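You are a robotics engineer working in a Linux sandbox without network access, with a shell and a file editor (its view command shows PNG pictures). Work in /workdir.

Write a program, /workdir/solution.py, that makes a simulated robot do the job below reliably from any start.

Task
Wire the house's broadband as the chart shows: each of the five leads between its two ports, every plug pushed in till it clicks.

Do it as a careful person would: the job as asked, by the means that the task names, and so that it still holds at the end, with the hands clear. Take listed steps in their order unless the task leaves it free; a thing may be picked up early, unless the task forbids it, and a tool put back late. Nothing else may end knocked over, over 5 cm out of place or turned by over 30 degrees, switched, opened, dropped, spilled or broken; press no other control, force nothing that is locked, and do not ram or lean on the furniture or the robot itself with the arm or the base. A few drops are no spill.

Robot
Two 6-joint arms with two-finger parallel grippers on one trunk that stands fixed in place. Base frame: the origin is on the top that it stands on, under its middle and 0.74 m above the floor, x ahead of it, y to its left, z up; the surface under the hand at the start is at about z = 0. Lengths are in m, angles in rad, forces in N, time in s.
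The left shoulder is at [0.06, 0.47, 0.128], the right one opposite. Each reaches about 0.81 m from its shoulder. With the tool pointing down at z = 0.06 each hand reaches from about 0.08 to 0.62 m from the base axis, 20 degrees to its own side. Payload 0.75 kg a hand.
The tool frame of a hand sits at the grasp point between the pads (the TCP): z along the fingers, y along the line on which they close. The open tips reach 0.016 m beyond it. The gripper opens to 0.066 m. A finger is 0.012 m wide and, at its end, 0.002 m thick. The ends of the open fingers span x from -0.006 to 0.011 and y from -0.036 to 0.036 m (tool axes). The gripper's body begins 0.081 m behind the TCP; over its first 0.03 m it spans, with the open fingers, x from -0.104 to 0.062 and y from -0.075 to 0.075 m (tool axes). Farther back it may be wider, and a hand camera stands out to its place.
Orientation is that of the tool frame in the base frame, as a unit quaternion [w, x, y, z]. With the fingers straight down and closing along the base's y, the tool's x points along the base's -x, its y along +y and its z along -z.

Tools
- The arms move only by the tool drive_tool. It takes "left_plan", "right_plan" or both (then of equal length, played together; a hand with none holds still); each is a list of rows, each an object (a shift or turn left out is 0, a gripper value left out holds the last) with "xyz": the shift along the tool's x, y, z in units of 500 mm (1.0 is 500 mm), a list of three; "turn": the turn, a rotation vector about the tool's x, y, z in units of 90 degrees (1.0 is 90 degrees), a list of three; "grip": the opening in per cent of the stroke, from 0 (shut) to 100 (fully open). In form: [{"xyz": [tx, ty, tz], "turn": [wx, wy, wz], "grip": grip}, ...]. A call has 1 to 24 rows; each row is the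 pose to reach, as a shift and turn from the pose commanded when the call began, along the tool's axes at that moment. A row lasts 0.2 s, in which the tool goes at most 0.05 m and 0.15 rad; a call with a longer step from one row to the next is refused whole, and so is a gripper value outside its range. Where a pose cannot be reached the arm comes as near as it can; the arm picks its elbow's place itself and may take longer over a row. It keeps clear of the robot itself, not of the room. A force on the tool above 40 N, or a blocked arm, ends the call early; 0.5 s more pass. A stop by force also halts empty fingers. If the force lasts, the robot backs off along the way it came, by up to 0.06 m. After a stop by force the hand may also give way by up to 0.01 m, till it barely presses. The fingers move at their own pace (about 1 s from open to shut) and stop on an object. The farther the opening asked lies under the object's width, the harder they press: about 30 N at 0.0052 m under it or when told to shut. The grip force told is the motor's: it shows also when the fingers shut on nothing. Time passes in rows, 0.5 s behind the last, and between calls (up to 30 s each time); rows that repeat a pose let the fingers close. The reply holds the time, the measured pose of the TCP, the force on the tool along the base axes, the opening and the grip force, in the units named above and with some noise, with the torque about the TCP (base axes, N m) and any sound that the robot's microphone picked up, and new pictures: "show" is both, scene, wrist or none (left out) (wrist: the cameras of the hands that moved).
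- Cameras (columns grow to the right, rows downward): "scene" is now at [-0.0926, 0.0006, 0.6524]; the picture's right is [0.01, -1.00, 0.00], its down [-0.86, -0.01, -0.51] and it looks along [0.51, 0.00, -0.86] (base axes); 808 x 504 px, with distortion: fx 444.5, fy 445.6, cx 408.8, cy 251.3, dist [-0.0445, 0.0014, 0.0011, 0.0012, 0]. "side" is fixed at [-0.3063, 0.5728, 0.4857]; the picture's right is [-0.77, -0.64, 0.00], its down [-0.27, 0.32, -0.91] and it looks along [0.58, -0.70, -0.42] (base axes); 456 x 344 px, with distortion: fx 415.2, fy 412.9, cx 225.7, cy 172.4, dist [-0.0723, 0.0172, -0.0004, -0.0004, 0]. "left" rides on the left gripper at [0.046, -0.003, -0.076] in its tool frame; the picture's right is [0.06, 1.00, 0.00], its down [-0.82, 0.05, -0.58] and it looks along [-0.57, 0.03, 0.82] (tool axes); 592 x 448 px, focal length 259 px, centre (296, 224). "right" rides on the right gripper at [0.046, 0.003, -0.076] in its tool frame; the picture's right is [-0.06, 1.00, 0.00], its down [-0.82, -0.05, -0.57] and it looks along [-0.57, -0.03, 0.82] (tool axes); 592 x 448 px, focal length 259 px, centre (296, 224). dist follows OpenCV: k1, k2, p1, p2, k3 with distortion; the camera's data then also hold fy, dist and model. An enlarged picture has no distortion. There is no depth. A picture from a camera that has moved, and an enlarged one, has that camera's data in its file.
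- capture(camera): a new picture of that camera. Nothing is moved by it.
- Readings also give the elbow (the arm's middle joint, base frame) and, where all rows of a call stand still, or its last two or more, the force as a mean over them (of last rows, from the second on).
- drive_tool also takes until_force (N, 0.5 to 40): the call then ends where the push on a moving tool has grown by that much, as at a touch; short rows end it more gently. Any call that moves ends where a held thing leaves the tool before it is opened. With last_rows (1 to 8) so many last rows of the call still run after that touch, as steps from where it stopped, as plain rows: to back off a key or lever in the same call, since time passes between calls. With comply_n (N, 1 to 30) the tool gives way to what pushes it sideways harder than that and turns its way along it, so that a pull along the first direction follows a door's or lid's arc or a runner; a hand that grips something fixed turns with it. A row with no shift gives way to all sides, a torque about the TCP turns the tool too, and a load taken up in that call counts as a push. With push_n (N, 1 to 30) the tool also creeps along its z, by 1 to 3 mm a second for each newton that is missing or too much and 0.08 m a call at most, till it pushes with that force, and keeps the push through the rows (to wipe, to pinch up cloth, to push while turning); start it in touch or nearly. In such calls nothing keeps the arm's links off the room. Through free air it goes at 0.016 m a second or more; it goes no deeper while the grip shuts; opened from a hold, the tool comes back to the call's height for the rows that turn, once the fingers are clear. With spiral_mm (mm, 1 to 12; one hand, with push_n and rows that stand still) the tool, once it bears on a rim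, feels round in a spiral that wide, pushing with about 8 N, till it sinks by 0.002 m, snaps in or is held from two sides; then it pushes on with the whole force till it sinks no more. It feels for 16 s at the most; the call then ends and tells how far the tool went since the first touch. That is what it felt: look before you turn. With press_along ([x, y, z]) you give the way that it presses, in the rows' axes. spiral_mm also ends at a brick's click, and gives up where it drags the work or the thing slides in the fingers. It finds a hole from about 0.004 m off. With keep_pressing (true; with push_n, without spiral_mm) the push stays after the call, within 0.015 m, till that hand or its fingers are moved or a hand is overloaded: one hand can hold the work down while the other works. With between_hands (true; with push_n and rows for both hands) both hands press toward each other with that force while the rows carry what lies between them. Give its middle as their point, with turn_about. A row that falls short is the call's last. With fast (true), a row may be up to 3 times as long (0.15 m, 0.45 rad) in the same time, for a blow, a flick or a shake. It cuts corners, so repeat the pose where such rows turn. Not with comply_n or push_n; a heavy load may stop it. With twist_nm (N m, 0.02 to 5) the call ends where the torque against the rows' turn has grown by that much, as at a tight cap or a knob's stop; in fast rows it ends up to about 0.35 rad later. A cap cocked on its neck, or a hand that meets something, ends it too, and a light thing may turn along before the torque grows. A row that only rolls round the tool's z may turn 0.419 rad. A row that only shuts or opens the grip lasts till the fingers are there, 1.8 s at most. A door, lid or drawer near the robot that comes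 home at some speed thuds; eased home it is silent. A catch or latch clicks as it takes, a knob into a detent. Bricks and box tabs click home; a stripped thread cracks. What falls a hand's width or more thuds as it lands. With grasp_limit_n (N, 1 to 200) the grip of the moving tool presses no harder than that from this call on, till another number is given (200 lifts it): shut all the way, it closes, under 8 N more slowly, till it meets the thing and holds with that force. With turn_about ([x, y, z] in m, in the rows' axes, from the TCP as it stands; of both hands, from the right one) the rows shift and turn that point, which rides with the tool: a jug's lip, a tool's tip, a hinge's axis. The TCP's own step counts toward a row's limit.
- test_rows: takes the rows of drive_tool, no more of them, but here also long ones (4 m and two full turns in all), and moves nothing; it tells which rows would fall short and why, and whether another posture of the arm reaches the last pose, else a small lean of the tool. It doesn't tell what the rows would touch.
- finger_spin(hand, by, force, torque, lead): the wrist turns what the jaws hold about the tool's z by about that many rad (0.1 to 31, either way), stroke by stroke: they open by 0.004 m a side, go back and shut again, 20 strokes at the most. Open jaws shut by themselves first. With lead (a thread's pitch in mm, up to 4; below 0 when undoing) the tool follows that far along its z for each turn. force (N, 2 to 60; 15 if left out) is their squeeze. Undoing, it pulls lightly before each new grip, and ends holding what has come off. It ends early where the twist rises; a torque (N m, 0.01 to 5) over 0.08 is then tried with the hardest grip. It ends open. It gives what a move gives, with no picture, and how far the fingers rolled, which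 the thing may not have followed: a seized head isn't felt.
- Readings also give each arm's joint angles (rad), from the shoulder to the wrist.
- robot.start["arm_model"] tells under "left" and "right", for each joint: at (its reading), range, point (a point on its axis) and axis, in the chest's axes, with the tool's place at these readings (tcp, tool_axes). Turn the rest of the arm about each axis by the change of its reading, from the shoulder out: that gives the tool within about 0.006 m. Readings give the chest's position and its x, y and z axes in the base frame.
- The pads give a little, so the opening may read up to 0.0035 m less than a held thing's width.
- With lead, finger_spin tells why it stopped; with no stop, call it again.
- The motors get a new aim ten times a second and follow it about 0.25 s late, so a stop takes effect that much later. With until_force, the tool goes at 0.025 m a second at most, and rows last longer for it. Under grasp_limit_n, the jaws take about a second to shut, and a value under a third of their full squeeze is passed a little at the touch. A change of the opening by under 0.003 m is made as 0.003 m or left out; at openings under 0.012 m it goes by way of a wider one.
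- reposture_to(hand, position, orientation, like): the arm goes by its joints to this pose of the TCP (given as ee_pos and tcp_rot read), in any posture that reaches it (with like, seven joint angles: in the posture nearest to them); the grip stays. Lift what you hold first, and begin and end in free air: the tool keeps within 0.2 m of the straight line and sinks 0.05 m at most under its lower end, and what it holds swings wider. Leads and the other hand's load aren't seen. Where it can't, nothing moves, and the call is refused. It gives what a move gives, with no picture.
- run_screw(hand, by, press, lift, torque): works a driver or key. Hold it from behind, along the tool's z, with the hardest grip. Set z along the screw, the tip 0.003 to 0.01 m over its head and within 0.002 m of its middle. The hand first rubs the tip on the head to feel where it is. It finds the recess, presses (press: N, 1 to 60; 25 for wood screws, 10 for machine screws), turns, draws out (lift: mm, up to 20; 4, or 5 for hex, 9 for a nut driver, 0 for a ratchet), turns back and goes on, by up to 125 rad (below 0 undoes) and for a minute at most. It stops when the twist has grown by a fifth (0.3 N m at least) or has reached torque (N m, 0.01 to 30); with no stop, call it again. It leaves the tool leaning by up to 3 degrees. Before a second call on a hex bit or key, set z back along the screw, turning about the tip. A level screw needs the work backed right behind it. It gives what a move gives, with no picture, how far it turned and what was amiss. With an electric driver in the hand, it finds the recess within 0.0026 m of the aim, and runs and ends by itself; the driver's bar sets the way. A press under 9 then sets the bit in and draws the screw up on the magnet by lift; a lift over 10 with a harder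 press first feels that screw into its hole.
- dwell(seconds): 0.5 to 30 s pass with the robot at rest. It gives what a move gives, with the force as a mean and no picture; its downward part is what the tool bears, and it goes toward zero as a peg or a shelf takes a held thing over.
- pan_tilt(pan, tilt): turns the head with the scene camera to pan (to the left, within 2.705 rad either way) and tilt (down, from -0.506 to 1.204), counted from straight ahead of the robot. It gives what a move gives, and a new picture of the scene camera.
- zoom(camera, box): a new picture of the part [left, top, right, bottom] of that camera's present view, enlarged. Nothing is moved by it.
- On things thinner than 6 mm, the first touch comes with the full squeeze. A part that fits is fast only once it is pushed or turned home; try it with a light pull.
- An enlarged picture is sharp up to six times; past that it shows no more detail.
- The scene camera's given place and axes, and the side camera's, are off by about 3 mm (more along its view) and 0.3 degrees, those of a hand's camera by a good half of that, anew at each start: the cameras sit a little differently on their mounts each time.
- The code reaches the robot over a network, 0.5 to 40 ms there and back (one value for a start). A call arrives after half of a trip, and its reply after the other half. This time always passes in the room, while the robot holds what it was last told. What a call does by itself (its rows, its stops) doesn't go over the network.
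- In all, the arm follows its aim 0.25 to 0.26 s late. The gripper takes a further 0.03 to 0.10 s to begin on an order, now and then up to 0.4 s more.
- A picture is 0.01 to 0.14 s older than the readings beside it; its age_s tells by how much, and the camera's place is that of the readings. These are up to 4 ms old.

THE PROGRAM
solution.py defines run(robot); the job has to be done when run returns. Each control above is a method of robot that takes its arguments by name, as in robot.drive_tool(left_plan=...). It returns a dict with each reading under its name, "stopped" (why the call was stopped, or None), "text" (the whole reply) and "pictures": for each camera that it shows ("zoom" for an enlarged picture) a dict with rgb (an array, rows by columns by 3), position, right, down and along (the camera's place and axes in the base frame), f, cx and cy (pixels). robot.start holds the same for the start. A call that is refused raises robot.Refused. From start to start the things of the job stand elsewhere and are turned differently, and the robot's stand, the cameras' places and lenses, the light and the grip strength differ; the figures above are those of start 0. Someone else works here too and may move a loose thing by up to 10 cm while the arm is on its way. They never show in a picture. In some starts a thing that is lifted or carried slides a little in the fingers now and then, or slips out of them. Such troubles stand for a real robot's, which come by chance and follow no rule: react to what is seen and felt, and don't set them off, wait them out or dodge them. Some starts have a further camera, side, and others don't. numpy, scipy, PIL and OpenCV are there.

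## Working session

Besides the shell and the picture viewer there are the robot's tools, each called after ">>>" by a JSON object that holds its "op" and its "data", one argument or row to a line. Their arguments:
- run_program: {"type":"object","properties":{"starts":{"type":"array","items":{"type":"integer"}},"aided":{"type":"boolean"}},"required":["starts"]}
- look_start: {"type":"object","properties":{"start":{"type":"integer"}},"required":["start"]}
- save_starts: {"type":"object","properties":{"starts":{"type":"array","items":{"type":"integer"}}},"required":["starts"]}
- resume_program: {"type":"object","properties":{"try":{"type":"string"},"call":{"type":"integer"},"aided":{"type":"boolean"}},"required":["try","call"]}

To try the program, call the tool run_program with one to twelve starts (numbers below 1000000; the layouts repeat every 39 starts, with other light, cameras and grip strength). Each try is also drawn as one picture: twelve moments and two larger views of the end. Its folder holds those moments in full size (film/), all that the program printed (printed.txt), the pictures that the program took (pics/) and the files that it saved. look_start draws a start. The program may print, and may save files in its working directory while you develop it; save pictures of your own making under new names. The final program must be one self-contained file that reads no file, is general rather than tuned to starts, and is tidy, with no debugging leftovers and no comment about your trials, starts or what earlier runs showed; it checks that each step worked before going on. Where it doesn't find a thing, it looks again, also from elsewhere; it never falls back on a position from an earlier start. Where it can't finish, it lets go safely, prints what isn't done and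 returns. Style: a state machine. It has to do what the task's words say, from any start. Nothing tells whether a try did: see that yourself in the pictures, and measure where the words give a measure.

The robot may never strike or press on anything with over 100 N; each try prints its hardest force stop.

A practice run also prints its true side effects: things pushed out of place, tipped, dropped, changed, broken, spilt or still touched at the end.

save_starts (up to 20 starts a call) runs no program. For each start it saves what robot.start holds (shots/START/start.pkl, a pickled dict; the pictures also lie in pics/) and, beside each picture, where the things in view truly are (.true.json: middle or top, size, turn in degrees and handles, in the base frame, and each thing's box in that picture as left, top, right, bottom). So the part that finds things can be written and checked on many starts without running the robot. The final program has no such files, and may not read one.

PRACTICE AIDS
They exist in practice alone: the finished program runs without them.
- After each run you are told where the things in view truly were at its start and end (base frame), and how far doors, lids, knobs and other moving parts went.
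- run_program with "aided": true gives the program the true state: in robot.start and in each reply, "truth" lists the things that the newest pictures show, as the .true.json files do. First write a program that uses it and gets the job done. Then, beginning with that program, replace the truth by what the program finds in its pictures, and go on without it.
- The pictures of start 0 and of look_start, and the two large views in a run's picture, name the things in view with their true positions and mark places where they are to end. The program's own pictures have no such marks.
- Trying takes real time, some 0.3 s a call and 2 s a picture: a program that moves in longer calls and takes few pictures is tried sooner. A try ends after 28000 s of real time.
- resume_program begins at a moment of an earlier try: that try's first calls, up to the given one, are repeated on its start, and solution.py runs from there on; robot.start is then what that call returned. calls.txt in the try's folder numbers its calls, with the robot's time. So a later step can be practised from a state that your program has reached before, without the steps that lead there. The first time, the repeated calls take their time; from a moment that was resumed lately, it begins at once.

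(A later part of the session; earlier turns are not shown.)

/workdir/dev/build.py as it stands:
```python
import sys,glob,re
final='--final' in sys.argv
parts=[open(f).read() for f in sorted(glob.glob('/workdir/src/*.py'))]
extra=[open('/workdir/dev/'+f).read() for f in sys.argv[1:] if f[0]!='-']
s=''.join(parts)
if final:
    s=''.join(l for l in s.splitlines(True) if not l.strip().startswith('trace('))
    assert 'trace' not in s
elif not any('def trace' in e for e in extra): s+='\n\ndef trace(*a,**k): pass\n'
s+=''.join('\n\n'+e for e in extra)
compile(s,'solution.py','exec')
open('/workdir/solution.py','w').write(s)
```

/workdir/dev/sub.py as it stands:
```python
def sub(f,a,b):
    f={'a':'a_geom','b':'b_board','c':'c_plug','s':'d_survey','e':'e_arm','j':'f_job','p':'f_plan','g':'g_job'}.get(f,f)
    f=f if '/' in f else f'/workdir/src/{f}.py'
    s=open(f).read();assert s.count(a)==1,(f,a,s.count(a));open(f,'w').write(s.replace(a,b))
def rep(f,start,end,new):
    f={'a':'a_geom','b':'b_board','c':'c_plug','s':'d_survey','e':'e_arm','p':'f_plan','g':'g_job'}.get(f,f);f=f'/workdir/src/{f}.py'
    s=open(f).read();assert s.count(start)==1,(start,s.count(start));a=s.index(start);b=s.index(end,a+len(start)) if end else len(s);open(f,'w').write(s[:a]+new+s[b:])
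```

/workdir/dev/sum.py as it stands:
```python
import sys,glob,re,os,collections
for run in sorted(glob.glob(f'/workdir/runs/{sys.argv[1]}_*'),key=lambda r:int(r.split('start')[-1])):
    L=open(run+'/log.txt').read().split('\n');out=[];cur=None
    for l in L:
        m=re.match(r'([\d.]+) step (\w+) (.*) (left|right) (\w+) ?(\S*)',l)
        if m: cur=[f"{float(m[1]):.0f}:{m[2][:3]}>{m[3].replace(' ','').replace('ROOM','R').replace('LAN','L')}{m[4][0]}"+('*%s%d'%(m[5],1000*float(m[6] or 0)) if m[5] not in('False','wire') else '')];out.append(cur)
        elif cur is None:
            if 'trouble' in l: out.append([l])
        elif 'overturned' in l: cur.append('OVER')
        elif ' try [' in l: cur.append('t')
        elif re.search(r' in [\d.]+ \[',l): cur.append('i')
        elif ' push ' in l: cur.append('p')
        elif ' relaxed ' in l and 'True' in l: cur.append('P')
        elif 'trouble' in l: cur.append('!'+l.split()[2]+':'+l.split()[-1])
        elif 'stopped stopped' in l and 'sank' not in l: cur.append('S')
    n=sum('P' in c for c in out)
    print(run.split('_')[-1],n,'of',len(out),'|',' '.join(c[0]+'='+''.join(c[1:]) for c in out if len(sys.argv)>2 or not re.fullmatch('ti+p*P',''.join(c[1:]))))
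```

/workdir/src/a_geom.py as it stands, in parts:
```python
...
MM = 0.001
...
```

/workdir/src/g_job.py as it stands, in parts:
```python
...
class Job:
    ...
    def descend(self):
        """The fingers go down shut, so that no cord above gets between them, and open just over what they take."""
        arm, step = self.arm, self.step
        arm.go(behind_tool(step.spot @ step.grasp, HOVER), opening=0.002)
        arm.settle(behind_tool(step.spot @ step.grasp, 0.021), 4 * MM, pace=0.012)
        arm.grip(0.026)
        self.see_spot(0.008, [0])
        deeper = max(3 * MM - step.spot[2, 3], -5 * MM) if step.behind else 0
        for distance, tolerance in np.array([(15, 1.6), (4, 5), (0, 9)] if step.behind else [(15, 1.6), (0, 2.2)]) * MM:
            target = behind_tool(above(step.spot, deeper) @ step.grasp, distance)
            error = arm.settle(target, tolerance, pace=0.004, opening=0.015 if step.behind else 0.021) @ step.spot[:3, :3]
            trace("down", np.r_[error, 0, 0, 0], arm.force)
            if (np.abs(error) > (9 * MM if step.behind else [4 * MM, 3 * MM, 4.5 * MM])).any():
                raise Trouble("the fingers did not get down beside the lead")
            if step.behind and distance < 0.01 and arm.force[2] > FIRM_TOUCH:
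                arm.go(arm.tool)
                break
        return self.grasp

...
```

View /workdir/dev/v/m.png

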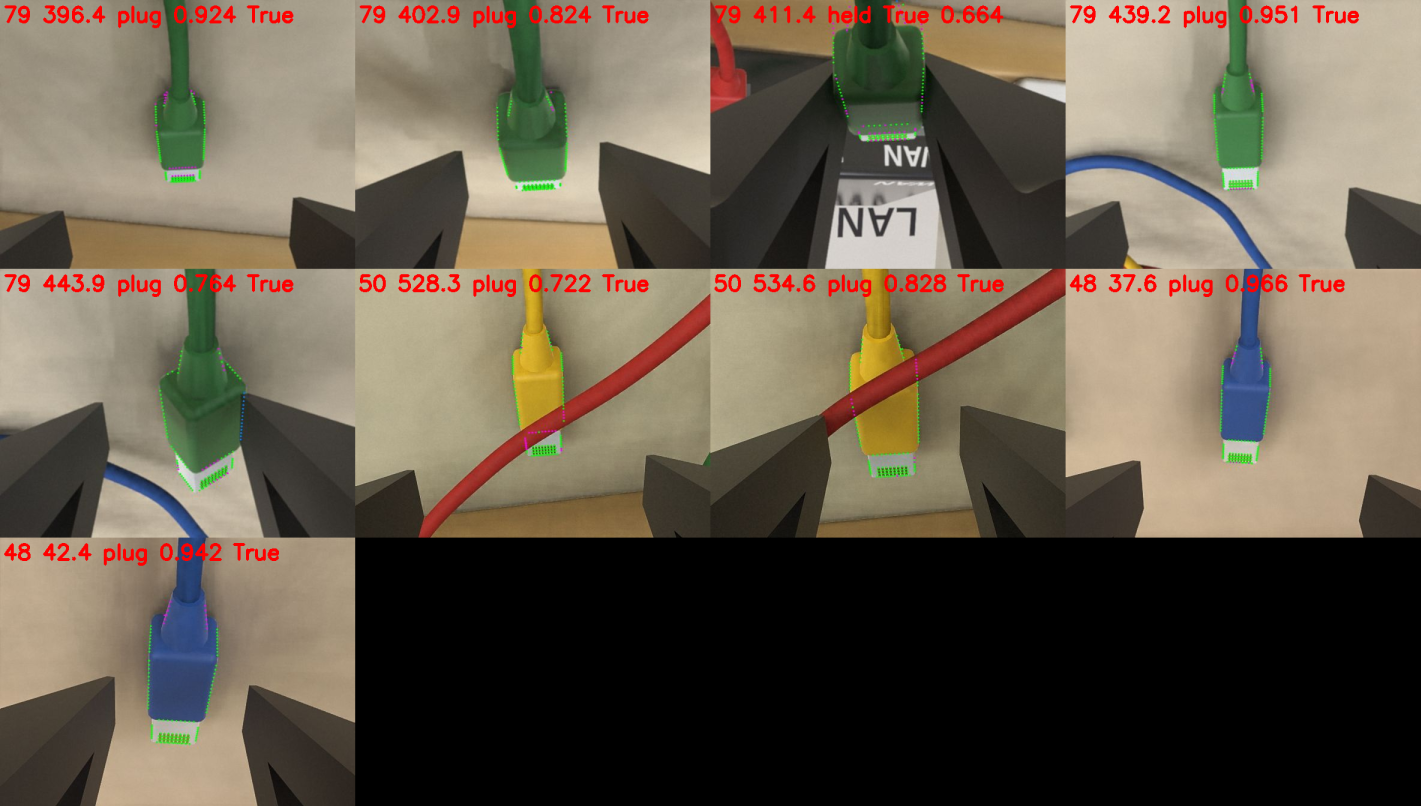

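```bash
cd /workdir && awk '$1>=27 && $1<=50' runs/064_start48/log.txt | cut -c1-200
```

```text
      37.6 go l moved [1360 1239 -994 -511 -372 1352] err [1 1 3 -5 2 5] lead [-1 -7 -3 -2 -6 -3] tcp [0 1 -1] q [ 1.44  0.68  1.13 -0.51  1.24  1.43]
   37.6 plug 0.966 True 0.924 [1.1 -0.2 0.1 -0.2 0.3 -0.4] s006
37.6 state descend 
      39.0 go l moved [-4 -5 2 7 -11 -10] err [-2 -1 2 3 -4 2] lead [-1 -37 -10 -3 0 -5] tcp [0 -0 -0] q [ 1.44  0.68  1.13 -0.5   1.23  1.42]
      40.9 go l moved [-49 86 -5 -12 -87 -0] err [-4 4 -9 7 5 -4] lead [2 -10 -7 -13 -9 3] tcp [2 -0 0] q [ 1.39  0.76  1.12 -0.51  1.14  1.42]
   42.4 plug 0.942 True 0.908 [0.7 0.5 0.9 -0.1 0.5 0.2] s007
      43.9 go l moved [-2 8 7 -7 -10 3] err [0 3 2 -1 2 1] lead [-3 -9 -1 -5 -6 2] tcp [-0 1 -2] q [ 1.39  0.77  1.13 -0.52  1.13  1.42]
      45.0 go l moved [-1 -3 -19 6 11 -8] err [-1 -1 -10 6 8 -3] lead [1 -39 -6 -6 -5 0] tcp [0 -1 3] q [ 1.39  0.77  1.11 -0.51  1.14  1.42]
      46.3 go l moved [0 1 41 -13 -30 16] err [1 1 13 -5 -7 7] lead [-0 -22 -13 -1 4 -4] tcp [-0 2 -4] q [ 1.39  0.77  1.15 -0.53  1.11  1.43]
   46.3 down [-0.8 2.6 -6.5 0.0 0.0 0.0] [-0.3 -0.3 -0.9] 
46.3 trouble descend the fingers did not get down beside the lead 
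46.3 state recover 
      49.7 go l moved [37 -71 -2 12 79 -6] err [-2 2 -4 1 1 -5] lead [4 -40 -12 -1 2 2] tcp [1 -0 0] q [ 1.43  0.7   1.15 -0.51  1.2   1.42]
49.7 state let_go 
```

```bash
cd /workdir/dev && python3 - <<'E'
from sub import *
sub('g','''[4 * MM, 3 * MM, 4.5 * MM])).any():''','''[4 * MM, 3 * MM, 4.5 * MM + distance / 3])).any():''')
E
cd .. && python3 dev/build.py tr.py
```

```text
(no output)
```

>>> {"op": "run_program", "data": {
  "starts": [39,52,53,54,55,56,58,59,62,64,65,60]
}}

```text
start 39: the program ran to its end; ended at 706 s after 407 calls; force stops 0; side effects: none; picture: runs/065_start39/film.png
truly, at the start (base frame, m): grey lead middle [0.264, 0.288, 0.003]; grey plug middle [0.388, 0.25, 0.006], turned -123.0 degrees; grey plug middle [0.349, 0.19, 0.006], turned -123.0 degrees; blue lead middle [0.191, -0.079, 0.004]; blue plug middle [0.323, -0.053, 0.006], turned -94.0 degrees; blue plug middle [0.306, -0.123, 0.006], turned -90.0 degrees; green lead middle [0.232, 0.116, 0.003]; green plug middle [0.359, 0.091, 0.006], turned -117.0 degrees; green plug middle [0.326, 0.027, 0.006], turned -117.0 degrees; yellow lead middle [0.129, -0.194, 0.003]; yellow plug middle [0.258, -0.195, 0.006], turned -106.0 degrees; yellow plug middle [0.238, -0.264, 0.006], turned -107.0 degrees; red lead middle [0.246, -0.072, 0.003]; red plug middle [0.37, -0.037, 0.006], turned -91.0 degrees; red plug middle [0.37, -0.109, 0.006], turned -91.0 degrees; wiring chart middle [0.642, -0.084, 0.173], turned -90.0 degrees
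truly, at the end (base frame, m): grey lead middle [0.304, 0.133, 0.029]; grey plug middle [0.424, 0.185, 0.054], turned -90.0 degrees; grey plug middle [0.424, 0.084, 0.054], turned -90.0 degrees; blue lead middle [0.305, -0.098, 0.026]; blue plug middle [0.424, -0.03, 0.054], turned -90.0 degrees; blue plug middle [0.423, -0.162, 0.054], turned -91.0 degrees; green lead middle [0.315, -0.084, 0.034]; green plug middle [0.424, 0.038, 0.054], turned -90.0 degrees; green plug middle [0.424, -0.204, 0.054], turned -90.0 degrees; yellow lead middle [0.308, -0.155, 0.03]; yellow plug middle [0.424, -0.064, 0.054], turned -90.0 degrees; yellow plug middle [0.424, -0.246, 0.054], turned -90.0 degrees; red lead middle [0.325, -0.143, 0.033]; red plug middle [0.424, 0.004, 0.054], turned -89.0 degrees; red plug middle [0.424, -0.288, 0.054], turned -91.0 degrees
hover: the red lead is not where it was seen
hover: the red lead is not where it was seen
hover: the red lead is not where it was seen
descend: the red lead is not where it was seen

start 52: the program ran to its end; ended at 641 s after 390 calls; force stops 0; side effects: none; picture: runs/065_start52/film.png
truly, at the start (base frame, m): grey lead middle [0.028, 0.252, 0.003]; grey plug middle [0.154, 0.279, 0.006], turned -94.0 degrees; grey plug middle [0.15, 0.208, 0.006], turned -94.0 degrees; blue lead middle [0.133, -0.114, 0.003]; blue plug middle [0.253, -0.065, 0.006], turned -84.0 degrees; blue plug middle [0.261, -0.137, 0.006], turned -84.0 degrees; green lead middle [0.124, 0.231, 0.004]; green plug middle [0.249, 0.265, 0.006], turned -91.0 degrees; green plug middle [0.247, 0.193, 0.006], turned -91.0 degrees; yellow lead middle [0.144, -0.233, 0.003]; yellow plug middle [0.261, -0.178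, 0.006], turned -81.0 degrees; yellow plug middle [0.272, -0.249, 0.006], turned -81.0 degrees; red lead middle [0.149, 0.054, 0.003]; red plug middle [0.257, 0.125, 0.006], turned -73.0 degrees; red plug middle [0.278, 0.056, 0.006], turned -73.0 degrees; wiring chart middle [0.538, 0.065, 0.173], turned -91.0 degrees
truly, at the end (base frame, m): grey lead middle [0.204, 0.238, 0.029]; grey plug middle [0.324, 0.285, 0.054], turned -90.0 degrees; grey plug middle [0.323, 0.184, 0.054], turned -90.0 degrees; blue lead middle [0.206, 0.004, 0.026]; blue plug middle [0.324, 0.07, 0.054], turned -90.0 degrees; blue plug middle [0.324, -0.062, 0.054], turned -91.0 degrees; green lead middle [0.214, 0.017, 0.033]; green plug middle [0.324, 0.138, 0.054], turned -90.0 degrees; green plug middle [0.324, -0.104, 0.054], turned -91.0 degrees; yellow lead middle [0.209, -0.057, 0.026]; yellow plug middle [0.324, 0.036, 0.054], turned -89.0 degrees; yellow plug middle [0.324, -0.146, 0.054], turned -91.0 degrees; red lead middle [0.224, -0.041, 0.034]; red plug middle [0.324, 0.104, 0.054], turned -90.0 degrees; red plug middle [0.323, -0.187, 0.054], turned -92.0 degrees
hover: the hand cannot get at the red lead

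start 53: the program ran to its end; ended at 693 s after 416 calls; force stops 0; side effects: none; picture: runs/065_start53/film.png
truly, at the start (base frame, m): grey lead middle [0.036, 0.138, 0.003]; grey plug middle [0.144, 0.209, 0.006], turned -73.0 degrees; grey plug middle [0.166, 0.14, 0.006], turned -73.0 degrees; blue lead middle [0.162, -0.02, 0.004]; blue plug middle [0.289, 0.001, 0.006], turned -95.0 degrees; blue plug middle [0.282, -0.071, 0.006], turned -95.0 degrees; green lead middle [0.13, 0.117, 0.004]; green plug middle [0.241, 0.158, 0.006], turned -74.0 degrees; green plug middle [0.261, 0.089, 0.006], turned -74.0 degrees; yellow lead middle [0.08, -0.253, 0.003]; yellow plug middle [0.208, -0.242, 0.006], turned -101.0 degrees; yellow plug middle [0.195, -0.313, 0.006], turned -101.0 degrees; red lead middle [0.156, 0.021, 0.003]; red plug middle [0.284, 0.036, 0.006], turned -99.0 degrees; red plug middle [0.273, -0.035, 0.006], turned -99.0 degrees; wiring chart middle [0.545, 0.0, 0.173], turned -90.0 degrees
truly, at the end (base frame, m): grey lead middle [0.204, 0.188, 0.028]; grey plug middle [0.324, 0.235, 0.054], turned -91.0 degrees; grey plug middle [0.324, 0.134, 0.054], turned -90.0 degrees; blue lead middle [0.206, -0.048, 0.026]; blue plug middle [0.324, 0.02, 0.054], turned -90.0 degrees; blue plug middle [0.324, -0.112, 0.054], turned -90.0 degrees; green lead middle [0.217, -0.022, 0.034]; green plug middle [0.324, 0.088, 0.054], turned -90.0 degrees; green plug middle [0.325, -0.154, 0.054], turned -90.0 degrees; yellow lead middle [0.207, -0.104, 0.03]; yellow plug middle [0.324, -0.014, 0.054], turned -90.0 degrees; yellow plug middle [0.323, -0.196, 0.054], turned -91.0 degrees; red lead middle [0.225, -0.091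, 0.033]; red plug middle [0.324, 0.054, 0.054], turned -89.0 degrees; red plug middle [0.325, -0.238, 0.054], turned -91.0 degrees

start 54: the program ran to its end; ended at 611 s after 369 calls; force stops 0; side effects: none; picture: runs/065_start54/film.png
truly, at the start (base frame, m): grey lead middle [0.284, 0.323, 0.003]; grey plug middle [0.408, 0.285, 0.006], turned -123.0 degrees; grey plug middle [0.368, 0.225, 0.006], turned -123.0 degrees; blue lead middle [0.203, -0.109, 0.003]; blue plug middle [0.322, -0.058, 0.006], turned -81.0 degrees; blue plug middle [0.331, -0.129, 0.006], turned -83.0 degrees; green lead middle [0.287, 0.052, 0.003]; green plug middle [0.399, 0.121, 0.006], turned -73.0 degrees; green plug middle [0.412, 0.056, 0.006], turned -72.0 degrees; yellow lead middle [0.252, -0.394, 0.003]; yellow plug middle [0.339, -0.298, 0.006], turned -58.0 degrees; yellow plug middle [0.377, -0.359, 0.006], turned -58.0 degrees; red lead middle [0.299, -0.03, 0.005]; red plug middle [0.427, -0.044, 0.006], turned -111.0 degrees; red plug middle [0.404, -0.105, 0.006], turned -111.0 degrees; wiring chart middle [0.683, -0.046, 0.173], turned -89.0 degrees
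truly, at the end (base frame, m): grey lead middle [0.353, 0.132, 0.029]; grey plug middle [0.473, 0.185, 0.054], turned -90.0 degrees; grey plug middle [0.474, 0.084, 0.054], turned -90.0 degrees; blue lead middle [0.356, -0.099, 0.026]; blue plug middle [0.474, -0.03, 0.054], turned -89.0 degrees; blue plug middle [0.474, -0.162, 0.054], turned -90.0 degrees; green lead middle [0.365, -0.083, 0.034]; green plug middle [0.474, 0.038, 0.054], turned -90.0 degrees; green plug middle [0.474, -0.204, 0.054], turned -90.0 degrees; yellow lead middle [0.357, -0.155, 0.029]; yellow plug middle [0.474, -0.064, 0.054], turned -90.0 degrees; yellow plug middle [0.474, -0.246, 0.054], turned -91.0 degrees; red lead middle [0.374, -0.142, 0.033]; red plug middle [0.474, 0.004, 0.054], turned -90.0 degrees; red plug middle [0.474, -0.288, 0.054], turned -91.0 degrees
draw_out: the right arm stopped in row 5 (right hand): the held thing left the tool; the commanded pose is now the measured one

start 55: the program ran to its end; ended at 594 s after 346 calls; force stops 0; side effects: none; picture: runs/065_start55/film.png
truly, at the start (base frame, m): grey lead middle [0.312, 0.275, 0.003]; grey plug middle [0.423, 0.342, 0.006], turned -75.0 degrees; grey plug middle [0.441, 0.272, 0.006], turned -75.0 degrees; blue lead middle [0.239, -0.18, 0.003]; blue plug middle [0.364, -0.148, 0.006], turned -92.0 degrees; blue plug middle [0.362, -0.22, 0.006], turned -92.0 degrees; green lead middle [0.252, 0.04, 0.003]; green plug middle [0.348, 0.127, 0.006], turned -64.0 degrees; green plug middle [0.379, 0.062, 0.006], turned -64.0 degrees; yellow lead middle [0.214, -0.291, 0.003]; yellow plug middle [0.342, -0.313, 0.006], turned -116.0 degrees; yellow plug middle [0.311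, -0.378, 0.006], turned -116.0 degrees; red lead middle [0.26, -0.075, 0.003]; red plug middle [0.386, -0.045, 0.006], turned -92.0 degrees; red plug middle [0.383, -0.117, 0.006], turned -92.0 degrees; wiring chart middle [0.635, -0.04, 0.173], turned -91.0 degrees
truly, at the end (base frame, m): grey lead middle [0.304, 0.134, 0.029]; grey plug middle [0.424, 0.185, 0.054], turned -90.0 degrees; grey plug middle [0.423, 0.085, 0.054], turned -91.0 degrees; blue lead middle [0.306, -0.097, 0.025]; blue plug middle [0.424, -0.03, 0.054], turned -90.0 degrees; blue plug middle [0.424, -0.162, 0.054], turned -90.0 degrees; green lead middle [0.315, -0.084, 0.032]; green plug middle [0.424, 0.038, 0.054], turned -89.0 degrees; green plug middle [0.424, -0.204, 0.054], turned -91.0 degrees; yellow lead middle [0.308, -0.155, 0.031]; yellow plug middle [0.424, -0.064, 0.054], turned -89.0 degrees; yellow plug middle [0.425, -0.246, 0.054], turned -89.0 degrees; red lead middle [0.324, -0.143, 0.033]; red plug middle [0.424, 0.004, 0.054], turned -89.0 degrees; red plug middle [0.424, -0.288, 0.054], turned -91.0 degrees

start 56: the program ran to its end; ended at 632 s after 377 calls; force stops 0; side effects: none; picture: runs/065_start56/film.png
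truly, at the start (base frame, m): grey lead middle [0.326, 0.361, 0.003]; grey plug middle [0.451, 0.395, 0.006], turned -91.0 degrees; grey plug middle [0.45, 0.323, 0.006], turned -91.0 degrees; blue lead middle [0.227, -0.135, 0.003]; blue plug middle [0.35, -0.108, 0.006], turned -92.0 degrees; blue plug middle [0.352, -0.178, 0.006], turned -97.0 degrees; green lead middle [0.217, 0.194, 0.003]; green plug middle [0.346, 0.205, 0.006], turned -101.0 degrees; green plug middle [0.332, 0.134, 0.006], turned -102.0 degrees; yellow lead middle [0.246, -0.328, 0.003]; yellow plug middle [0.366, -0.278, 0.006], turned -83.0 degrees; yellow plug middle [0.374, -0.349, 0.006], turned -83.0 degrees; red lead middle [0.193, -0.018, 0.003]; red plug middle [0.331, 0.006, 0.006], turned -89.0 degrees; red plug middle [0.303, -0.056, 0.006], turned -88.0 degrees; wiring chart middle [0.642, 0.052, 0.173], turned -91.0 degrees
truly, at the end (base frame, m): grey lead middle [0.304, 0.183, 0.028]; grey plug middle [0.423, 0.235, 0.054], turned -91.0 degrees; grey plug middle [0.424, 0.134, 0.054], turned -90.0 degrees; blue lead middle [0.305, -0.046, 0.026]; blue plug middle [0.424, 0.02, 0.054], turned -89.0 degrees; blue plug middle [0.424, -0.112, 0.054], turned -91.0 degrees; green lead middle [0.314, -0.033, 0.034]; green plug middle [0.423, 0.088, 0.054], turned -91.0 degrees; green plug middle [0.424, -0.154, 0.054], turned -90.0 degrees; yellow lead middle [0.308, -0.105, 0.029]; yellow plug middle [0.424, -0.014, 0.054], turned -89.0 degrees; yellow plug middle [0.425, -0.196, 0.054], turned -90.0 degrees; red lead middle [0.325, -0.092, 0.033]; red plug middle [0.424, 0.054, 0.054], turned -89.0 degrees; red plug middle [0.424, -0.238, 0.054], turned -91.0 degrees

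start 58: the program ran to its end; ended at 575 s after 338 calls; force stops 0; side effects: none; picture: runs/065_start58/film.png
truly, at the start (base frame, m): grey lead middle [0.328, 0.411, 0.003]; grey plug middle [0.456, 0.422, 0.006], turned -101.0 degrees; grey plug middle [0.442, 0.352, 0.006], turned -101.0 degrees; blue lead middle [0.269, -0.063, 0.003]; blue plug middle [0.398, -0.047, 0.006], turned -99.0 degrees; blue plug middle [0.386, -0.118, 0.006], turned -99.0 degrees; green lead middle [0.263, 0.268, 0.003]; green plug middle [0.393, 0.27, 0.006], turned -106.0 degrees; green plug middle [0.373, 0.2, 0.006], turned -106.0 degrees; yellow lead middle [0.223, -0.273, 0.003]; yellow plug middle [0.334, -0.207, 0.006], turned -75.0 degrees; yellow plug middle [0.353, -0.276, 0.006], turned -75.0 degrees; red lead middle [0.272, 0.063, 0.003]; red plug middle [0.401, 0.071, 0.006], turned -102.0 degrees; red plug middle [0.386, 0.001, 0.006], turned -102.0 degrees; wiring chart middle [0.698, 0.059, 0.173], turned -91.0 degrees
truly, at the end (base frame, m): grey lead middle [0.354, 0.233, 0.029]; grey plug middle [0.474, 0.285, 0.054], turned -90.0 degrees; grey plug middle [0.474, 0.184, 0.054], turned -90.0 degrees; blue lead middle [0.355, 0.007, 0.026]; blue plug middle [0.474, 0.07, 0.054], turned -90.0 degrees; blue plug middle [0.474, -0.062, 0.054], turned -91.0 degrees; green lead middle [0.364, 0.017, 0.034]; green plug middle [0.473, 0.138, 0.054], turned -90.0 degrees; green plug middle [0.474, -0.104, 0.054], turned -91.0 degrees; yellow lead middle [0.358, -0.055, 0.029]; yellow plug middle [0.474, 0.036, 0.054], turned -89.0 degrees; yellow plug middle [0.474, -0.146, 0.054], turned -90.0 degrees; red lead middle [0.374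, -0.042, 0.033]; red plug middle [0.474, 0.104, 0.054], turned -89.0 degrees; red plug middle [0.473, -0.187, 0.054], turned -92.0 degrees

start 59: the program ran to its end; ended at 594 s after 351 calls; force stops 0; side effects: none; picture: runs/065_start59/film.png
truly, at the start (base frame, m): grey lead middle [0.273, 0.423, 0.003]; grey plug middle [0.402, 0.436, 0.006], turned -101.0 degrees; grey plug middle [0.389, 0.365, 0.006], turned -101.0 degrees; blue lead middle [0.175, -0.01, 0.003]; blue plug middle [0.302, -0.038, 0.006], turned -118.0 degrees; blue plug middle [0.268, -0.101, 0.006], turned -118.0 degrees; green lead middle [0.259, 0.316, 0.003]; green plug middle [0.388, 0.302, 0.006], turned -113.0 degrees; green plug middle [0.36, 0.235, 0.006], turned -113.0 degrees; yellow lead middle [0.23, -0.153, 0.003]; yellow plug middle [0.359, -0.163, 0.006], turned -110.0 degrees; yellow plug middle [0.334, -0.231, 0.006], turned -111.0 degrees; red lead middle [0.227, 0.166, 0.003]; red plug middle [0.354, 0.191, 0.006], turned -95.0 degrees; red plug middle [0.347, 0.119, 0.006], turned -95.0 degrees; wiring chart middle [0.646, 0.0, 0.173], turned -88.0 degrees
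truly, at the end (base frame, m): grey lead middle [0.304, 0.232, 0.029]; grey plug middle [0.424, 0.285, 0.054], turned -90.0 degrees; grey plug middle [0.424, 0.184, 0.054], turned -90.0 degrees; blue lead middle [0.305, 0.002, 0.027]; blue plug middle [0.424, 0.07, 0.054], turned -89.0 degrees; blue plug middle [0.423, -0.062, 0.054], turned -91.0 degrees; green lead middle [0.314, 0.017, 0.035]; green plug middle [0.424, 0.138, 0.054], turned -90.0 degrees; green plug middle [0.424, -0.104, 0.054], turned -91.0 degrees; yellow lead middle [0.308, -0.056, 0.03]; yellow plug middle [0.424, 0.036, 0.054], turned -90.0 degrees; yellow plug middle [0.424, -0.146, 0.054], turned -91.0 degrees; red lead middle [0.327, -0.042, 0.028]; red plug middle [0.424, 0.104, 0.054], turned -90.0 degrees; red plug middle [0.425, -0.188, 0.054], turned -90.0 degrees

start 62: the program ran to its end; ended at 604 s after 344 calls; force stops 0; side effects: none; picture: runs/065_start62/film.png
truly, at the start (base frame, m): grey lead middle [0.203, 0.266, 0.003]; grey plug middle [0.33, 0.238, 0.006], turned -119.0 degrees; grey plug middle [0.295, 0.175, 0.006], turned -119.0 degrees; blue lead middle [0.311, -0.171, 0.003]; blue plug middle [0.434, -0.131, 0.006], turned -88.0 degrees; blue plug middle [0.436, -0.203, 0.006], turned -88.0 degrees; green lead middle [0.265, 0.137, 0.003]; green plug middle [0.393, 0.099, 0.006], turned -128.0 degrees; green plug middle [0.348, 0.042, 0.006], turned -128.0 degrees; yellow lead middle [0.27, -0.392, 0.003]; yellow plug middle [0.342, -0.285, 0.006], turned -50.0 degrees; yellow plug middle [0.388, -0.34, 0.006], turned -50.0 degrees; red lead middle [0.298, 0.011, 0.003]; red plug middle [0.427, -0.012, 0.006], turned -118.0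 degrees; red plug middle [0.393, -0.075, 0.006], turned -118.0 degrees; wiring chart middle [0.686, -0.038, 0.173], turned -89.0 degrees
truly, at the end (base frame, m): grey lead middle [0.354, 0.132, 0.029]; grey plug middle [0.474, 0.185, 0.054], turned -90.0 degrees; grey plug middle [0.474, 0.084, 0.054], turned -90.0 degrees; blue lead middle [0.359, -0.084, 0.028]; blue plug middle [0.474, -0.03, 0.054], turned -90.0 degrees; blue plug middle [0.474, -0.162, 0.054], turned -90.0 degrees; green lead middle [0.366, -0.087, 0.031]; green plug middle [0.474, 0.038, 0.054], turned -88.0 degrees; green plug middle [0.475, -0.204, 0.054], turned -90.0 degrees; yellow lead middle [0.361, -0.142, 0.032]; yellow plug middle [0.473, -0.064, 0.054], turned -90.0 degrees; yellow plug middle [0.475, -0.246, 0.054], turned -90.0 degrees; red lead middle [0.375, -0.142, 0.032]; red plug middle [0.474, 0.004, 0.054], turned -88.0 degrees; red plug middle [0.474, -0.287, 0.054], turned -92.0 degrees

start 64: the program ran to its end; ended at 551 s after 333 calls; force stops 0; side effects: none; picture: runs/065_start64/film.png
truly, at the start (base frame, m): grey lead middle [0.085, 0.241, 0.003]; grey plug middle [0.211, 0.272, 0.006], turned -92.0 degrees; grey plug middle [0.208, 0.2, 0.006], turned -92.0 degrees; blue lead middle [0.176, -0.164, 0.003]; blue plug middle [0.269, -0.08, 0.006], turned -58.0 degrees; blue plug middle [0.307, -0.141, 0.006], turned -58.0 degrees; green lead middle [0.188, 0.103, 0.003]; green plug middle [0.3, 0.153, 0.006], turned -74.0 degrees; green plug middle [0.32, 0.084, 0.006], turned -74.0 degrees; yellow lead middle [0.072, -0.27, 0.003]; yellow plug middle [0.189, -0.215, 0.006], turned -81.0 degrees; yellow plug middle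 [0.2, -0.286, 0.006], turned -81.0 degrees; red lead middle [0.15, -0.018, 0.003]; red plug middle [0.253, 0.061, 0.006], turned -69.0 degrees; red plug middle [0.279, -0.006, 0.006], turned -69.0 degrees; wiring chart middle [0.588, -0.009, 0.173], turned -88.0 degrees
truly, at the end (base frame, m): grey lead middle [0.254, 0.183, 0.028]; grey plug middle [0.374, 0.235, 0.054], turned -90.0 degrees; grey plug middle [0.374, 0.134, 0.054], turned -90.0 degrees; blue lead middle [0.259, -0.025, 0.029]; blue plug middle [0.374, 0.02, 0.054], turned -89.0 degrees; blue plug middle [0.374, -0.112, 0.054], turned -90.0 degrees; green lead middle [0.266, -0.03, 0.029]; green plug middle [0.374, 0.088, 0.054], turned -90.0 degrees; green plug middle [0.374, -0.154, 0.054], turned -90.0 degrees; yellow lead middle [0.258, -0.1, 0.028]; yellow plug middle [0.374, -0.014, 0.054], turned -90.0 degrees; yellow plug middle [0.373, -0.196, 0.054], turned -91.0 degrees; red lead middle [0.275, -0.092, 0.03]; red plug middle [0.374, 0.053, 0.054], turned -88.0 degrees; red plug middle [0.374, -0.237, 0.054], turned -92.0 degrees

start 65: the program ran to its end; ended at 724 s after 423 calls; force stops 0; side effects: none; picture: runs/065_start65/film.png
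truly, at the start (base frame, m): grey lead middle [0.247, 0.274, 0.003]; grey plug middle [0.359, 0.339, 0.006], turned -76.0 degrees; grey plug middle [0.376, 0.269, 0.006], turned -76.0 degrees; blue lead middle [0.275, -0.176, 0.004]; blue plug middle [0.368, -0.089, 0.006], turned -64.0 degrees; blue plug middle [0.403, -0.152, 0.006], turned -66.0 degrees; green lead middle [0.191, 0.104, 0.003]; green plug middle [0.297, 0.179, 0.006], turned -71.0 degrees; green plug middle [0.32, 0.11, 0.006], turned -71.0 degrees; yellow lead middle [0.189, -0.213, 0.003]; yellow plug middle [0.33, -0.235, 0.007], turned -120.0 degrees; yellow plug middle [0.221, -0.357, 0.006], turned -154.0 degrees; red lead middle [0.27, -0.006, 0.003]; red plug middle [0.392, 0.036, 0.006], turned -87.0 degrees; red plug middle [0.396, -0.036, 0.006], turned -87.0 degrees; wiring chart middle [0.646, -0.073, 0.173], turned -90.0 degrees
truly, at the end (base frame, m): grey lead middle [0.303, 0.183, 0.028]; grey plug middle [0.424, 0.235, 0.054], turned -90.0 degrees; grey plug middle [0.423, 0.134, 0.054], turned -90.0 degrees; blue lead middle [0.306, -0.042, 0.025]; blue plug middle [0.424, 0.02, 0.054], turned -90.0 degrees; blue plug middle [0.424, -0.112, 0.054], turned -90.0 degrees; green lead middle [0.315, -0.033, 0.033]; green plug middle [0.424, 0.088, 0.054], turned -90.0 degrees; green plug middle [0.424, -0.154, 0.054], turned -90.0 degrees; yellow lead middle [0.308, -0.104, 0.028]; yellow plug middle [0.424, -0.014, 0.054], turned -90.0 degrees; yellow plug middle [0.423, -0.196, 0.054], turned -91.0 degrees; red lead middle [0.324, -0.094, 0.034]; red plug middle [0.424, 0.054, 0.054], turned -88.0 degrees; red plug middle [0.424, -0.237, 0.054], turned -91.0 degrees
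grasp: the fingers did not close on the lead alone

start 60: the program ran to its end; ended at 713 s after 421 calls; force stops 0; side effects: none; picture: runs/065_start60/film.png
truly, at the start (base frame, m): grey lead middle [0.285, 0.267, 0.003]; grey plug middle [0.376, 0.359, 0.006], turned -61.0 degrees; grey plug middle [0.411, 0.297, 0.006], turned -61.0 degrees; blue lead middle [0.235, -0.154, 0.003]; blue plug middle [0.36, -0.123, 0.006], turned -92.0 degrees; blue plug middle [0.357, -0.195, 0.006], turned -92.0 degrees; green lead middle [0.266, 0.118, 0.004]; green plug middle [0.386, 0.172, 0.006], turned -81.0 degrees; green plug middle [0.392, 0.102, 0.007], turned -79.0 degrees; yellow lead middle [0.226, -0.282, 0.003]; yellow plug middle [0.354, -0.261, 0.006], turned -97.0 degrees; yellow plug middle [0.345, -0.333, 0.006], turned -97.0 degrees; red lead middle [0.314, 0.022, 0.004]; red plug middle [0.44, -0.007, 0.006], turned -119.0 degrees; red plug middle [0.406, -0.07, 0.006], turned -120.0 degrees; wiring chart middle [0.696, 0.006, 0.173], turned -92.0 degrees
truly, at the end (base frame, m): grey lead middle [0.354, 0.183, 0.028]; grey plug middle [0.474, 0.235, 0.054], turned -90.0 degrees; grey plug middle [0.474, 0.134, 0.054], turned -90.0 degrees; blue lead middle [0.355, -0.045, 0.028]; blue plug middle [0.474, 0.02, 0.054], turned -90.0 degrees; blue plug middle [0.474, -0.112, 0.054], turned -90.0 degrees; green lead middle [0.366, -0.032, 0.028]; green plug middle [0.474, 0.088, 0.054], turned -90.0 degrees; green plug middle [0.473, -0.154, 0.054], turned -92.0 degrees; yellow lead middle [0.358, -0.104, 0.03]; yellow plug middle [0.474, -0.014, 0.054], turned -90.0 degrees; yellow plug middle [0.474, -0.196,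 0.054], turned -90.0 degrees; red lead middle [0.376, -0.093, 0.027]; red plug middle [0.473, 0.054, 0.054], turned -88.0 degrees; red plug middle [0.474, -0.238, 0.054], turned -90.0 degrees
```

```bash
cd /workdir && python3 dev/sum.py 065 | cut -c1-900; python3 dev/en.py 065
```

```text
start39 10 of 16 | 178:red>L2r*draw45=!hover:seen 197:red>L2r*draw65=!hover:seen 217:red>L2r*draw165=!hover:seen 235:red>L2r*draw85=!descend:seen 258:red>L2r*lay30= 452:gre>R2l*lay0=
start52 10 of 14 | 173:yel>R3r=ttiiiippP 280:red>L2l=!hover:lead 301:red>L2l*draw45= 332:red>L2l*draw45= 365:red>L2l*lay30=
start53 10 of 15 | 180:red>L2l*draw45= 215:red>L2r*draw45= 541:gre>WANl*lay45= 577:gre>WANl*draw45= 606:gre>WANl*lay55=
start54 10 of 12 | 194:red>L2r*draw145=S!draw_out:tool 227:red>L2r*draw45=
start55 10 of 11 | 28:gre>WANl*lay45=
start56 10 of 13 | 330:gre>R2l*lay0= 466:gre>WANl*lay45= 552:gre>LINEl*lay30=
start58 10 of 11 | 345:gre>R2l*lay0=
start59 10 of 12 | 220:red>R4l*lay30= 362:gre>R2l*lay0=
start60 10 of 15 | 28:gre>R2l*layhook0= 265:gre>R2r*lay30= 304:gre>R2r*lay45= 434:blu>L3r*draw55= 509:blu>R1r*lay95=
start62 10 of 11 | 187:blu>R1r=ttiiippP 355:gre>R2l*lay0=
start64 10 of 11 | 130:blu>L3r*draw75=
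start65 10 of 15 | 28:yel>L4r*layhook0= 113:red>L2r*lay30= 270:blu>R1r*lay30= 305:blu>R1r=!grasp:alone 333:blu>R1r*lay30=
065_start55 197.7 LAN 3r n 36 1.0 corr [ 0.3 -1.   0.3] try [-3.   0.1 -0.6] in0 [ 1.2 -0.1  1. ] last [ 4.5  0.2 -0.3] pitch -4.2 s032
065_start64 432.2 LAN 1l n 27 1.0 corr [-0.1  0.1 -0.1] try [-3.5 -0.4  0.6] in0 [ 0.6 -0.5  0.7] last [ 4.5 -0.2 -0.4] pitch -2.7 s072
True 118 [ 1.21  0.    0.04 -3.24  0.08 -0.11  0.08 -0.06  0.06 31.03] [0.53 0.68 0.62 0.49 0.68 0.56 0.34 0.3  0.23 3.48]
False 2 [ 0.9  -0.3   0.85 -3.25 -0.15  0.    0.1  -0.45  0.1  31.5 ] [0.3  0.2  0.15 0.25 0.25 0.6  0.2  0.55 0.2  4.5 ]
[(1, 0), (2, np.int64(4)), (3, np.int64(86)), (4, np.int64(25)), (5, np.int64(2)), (6, np.int64(1))]
```

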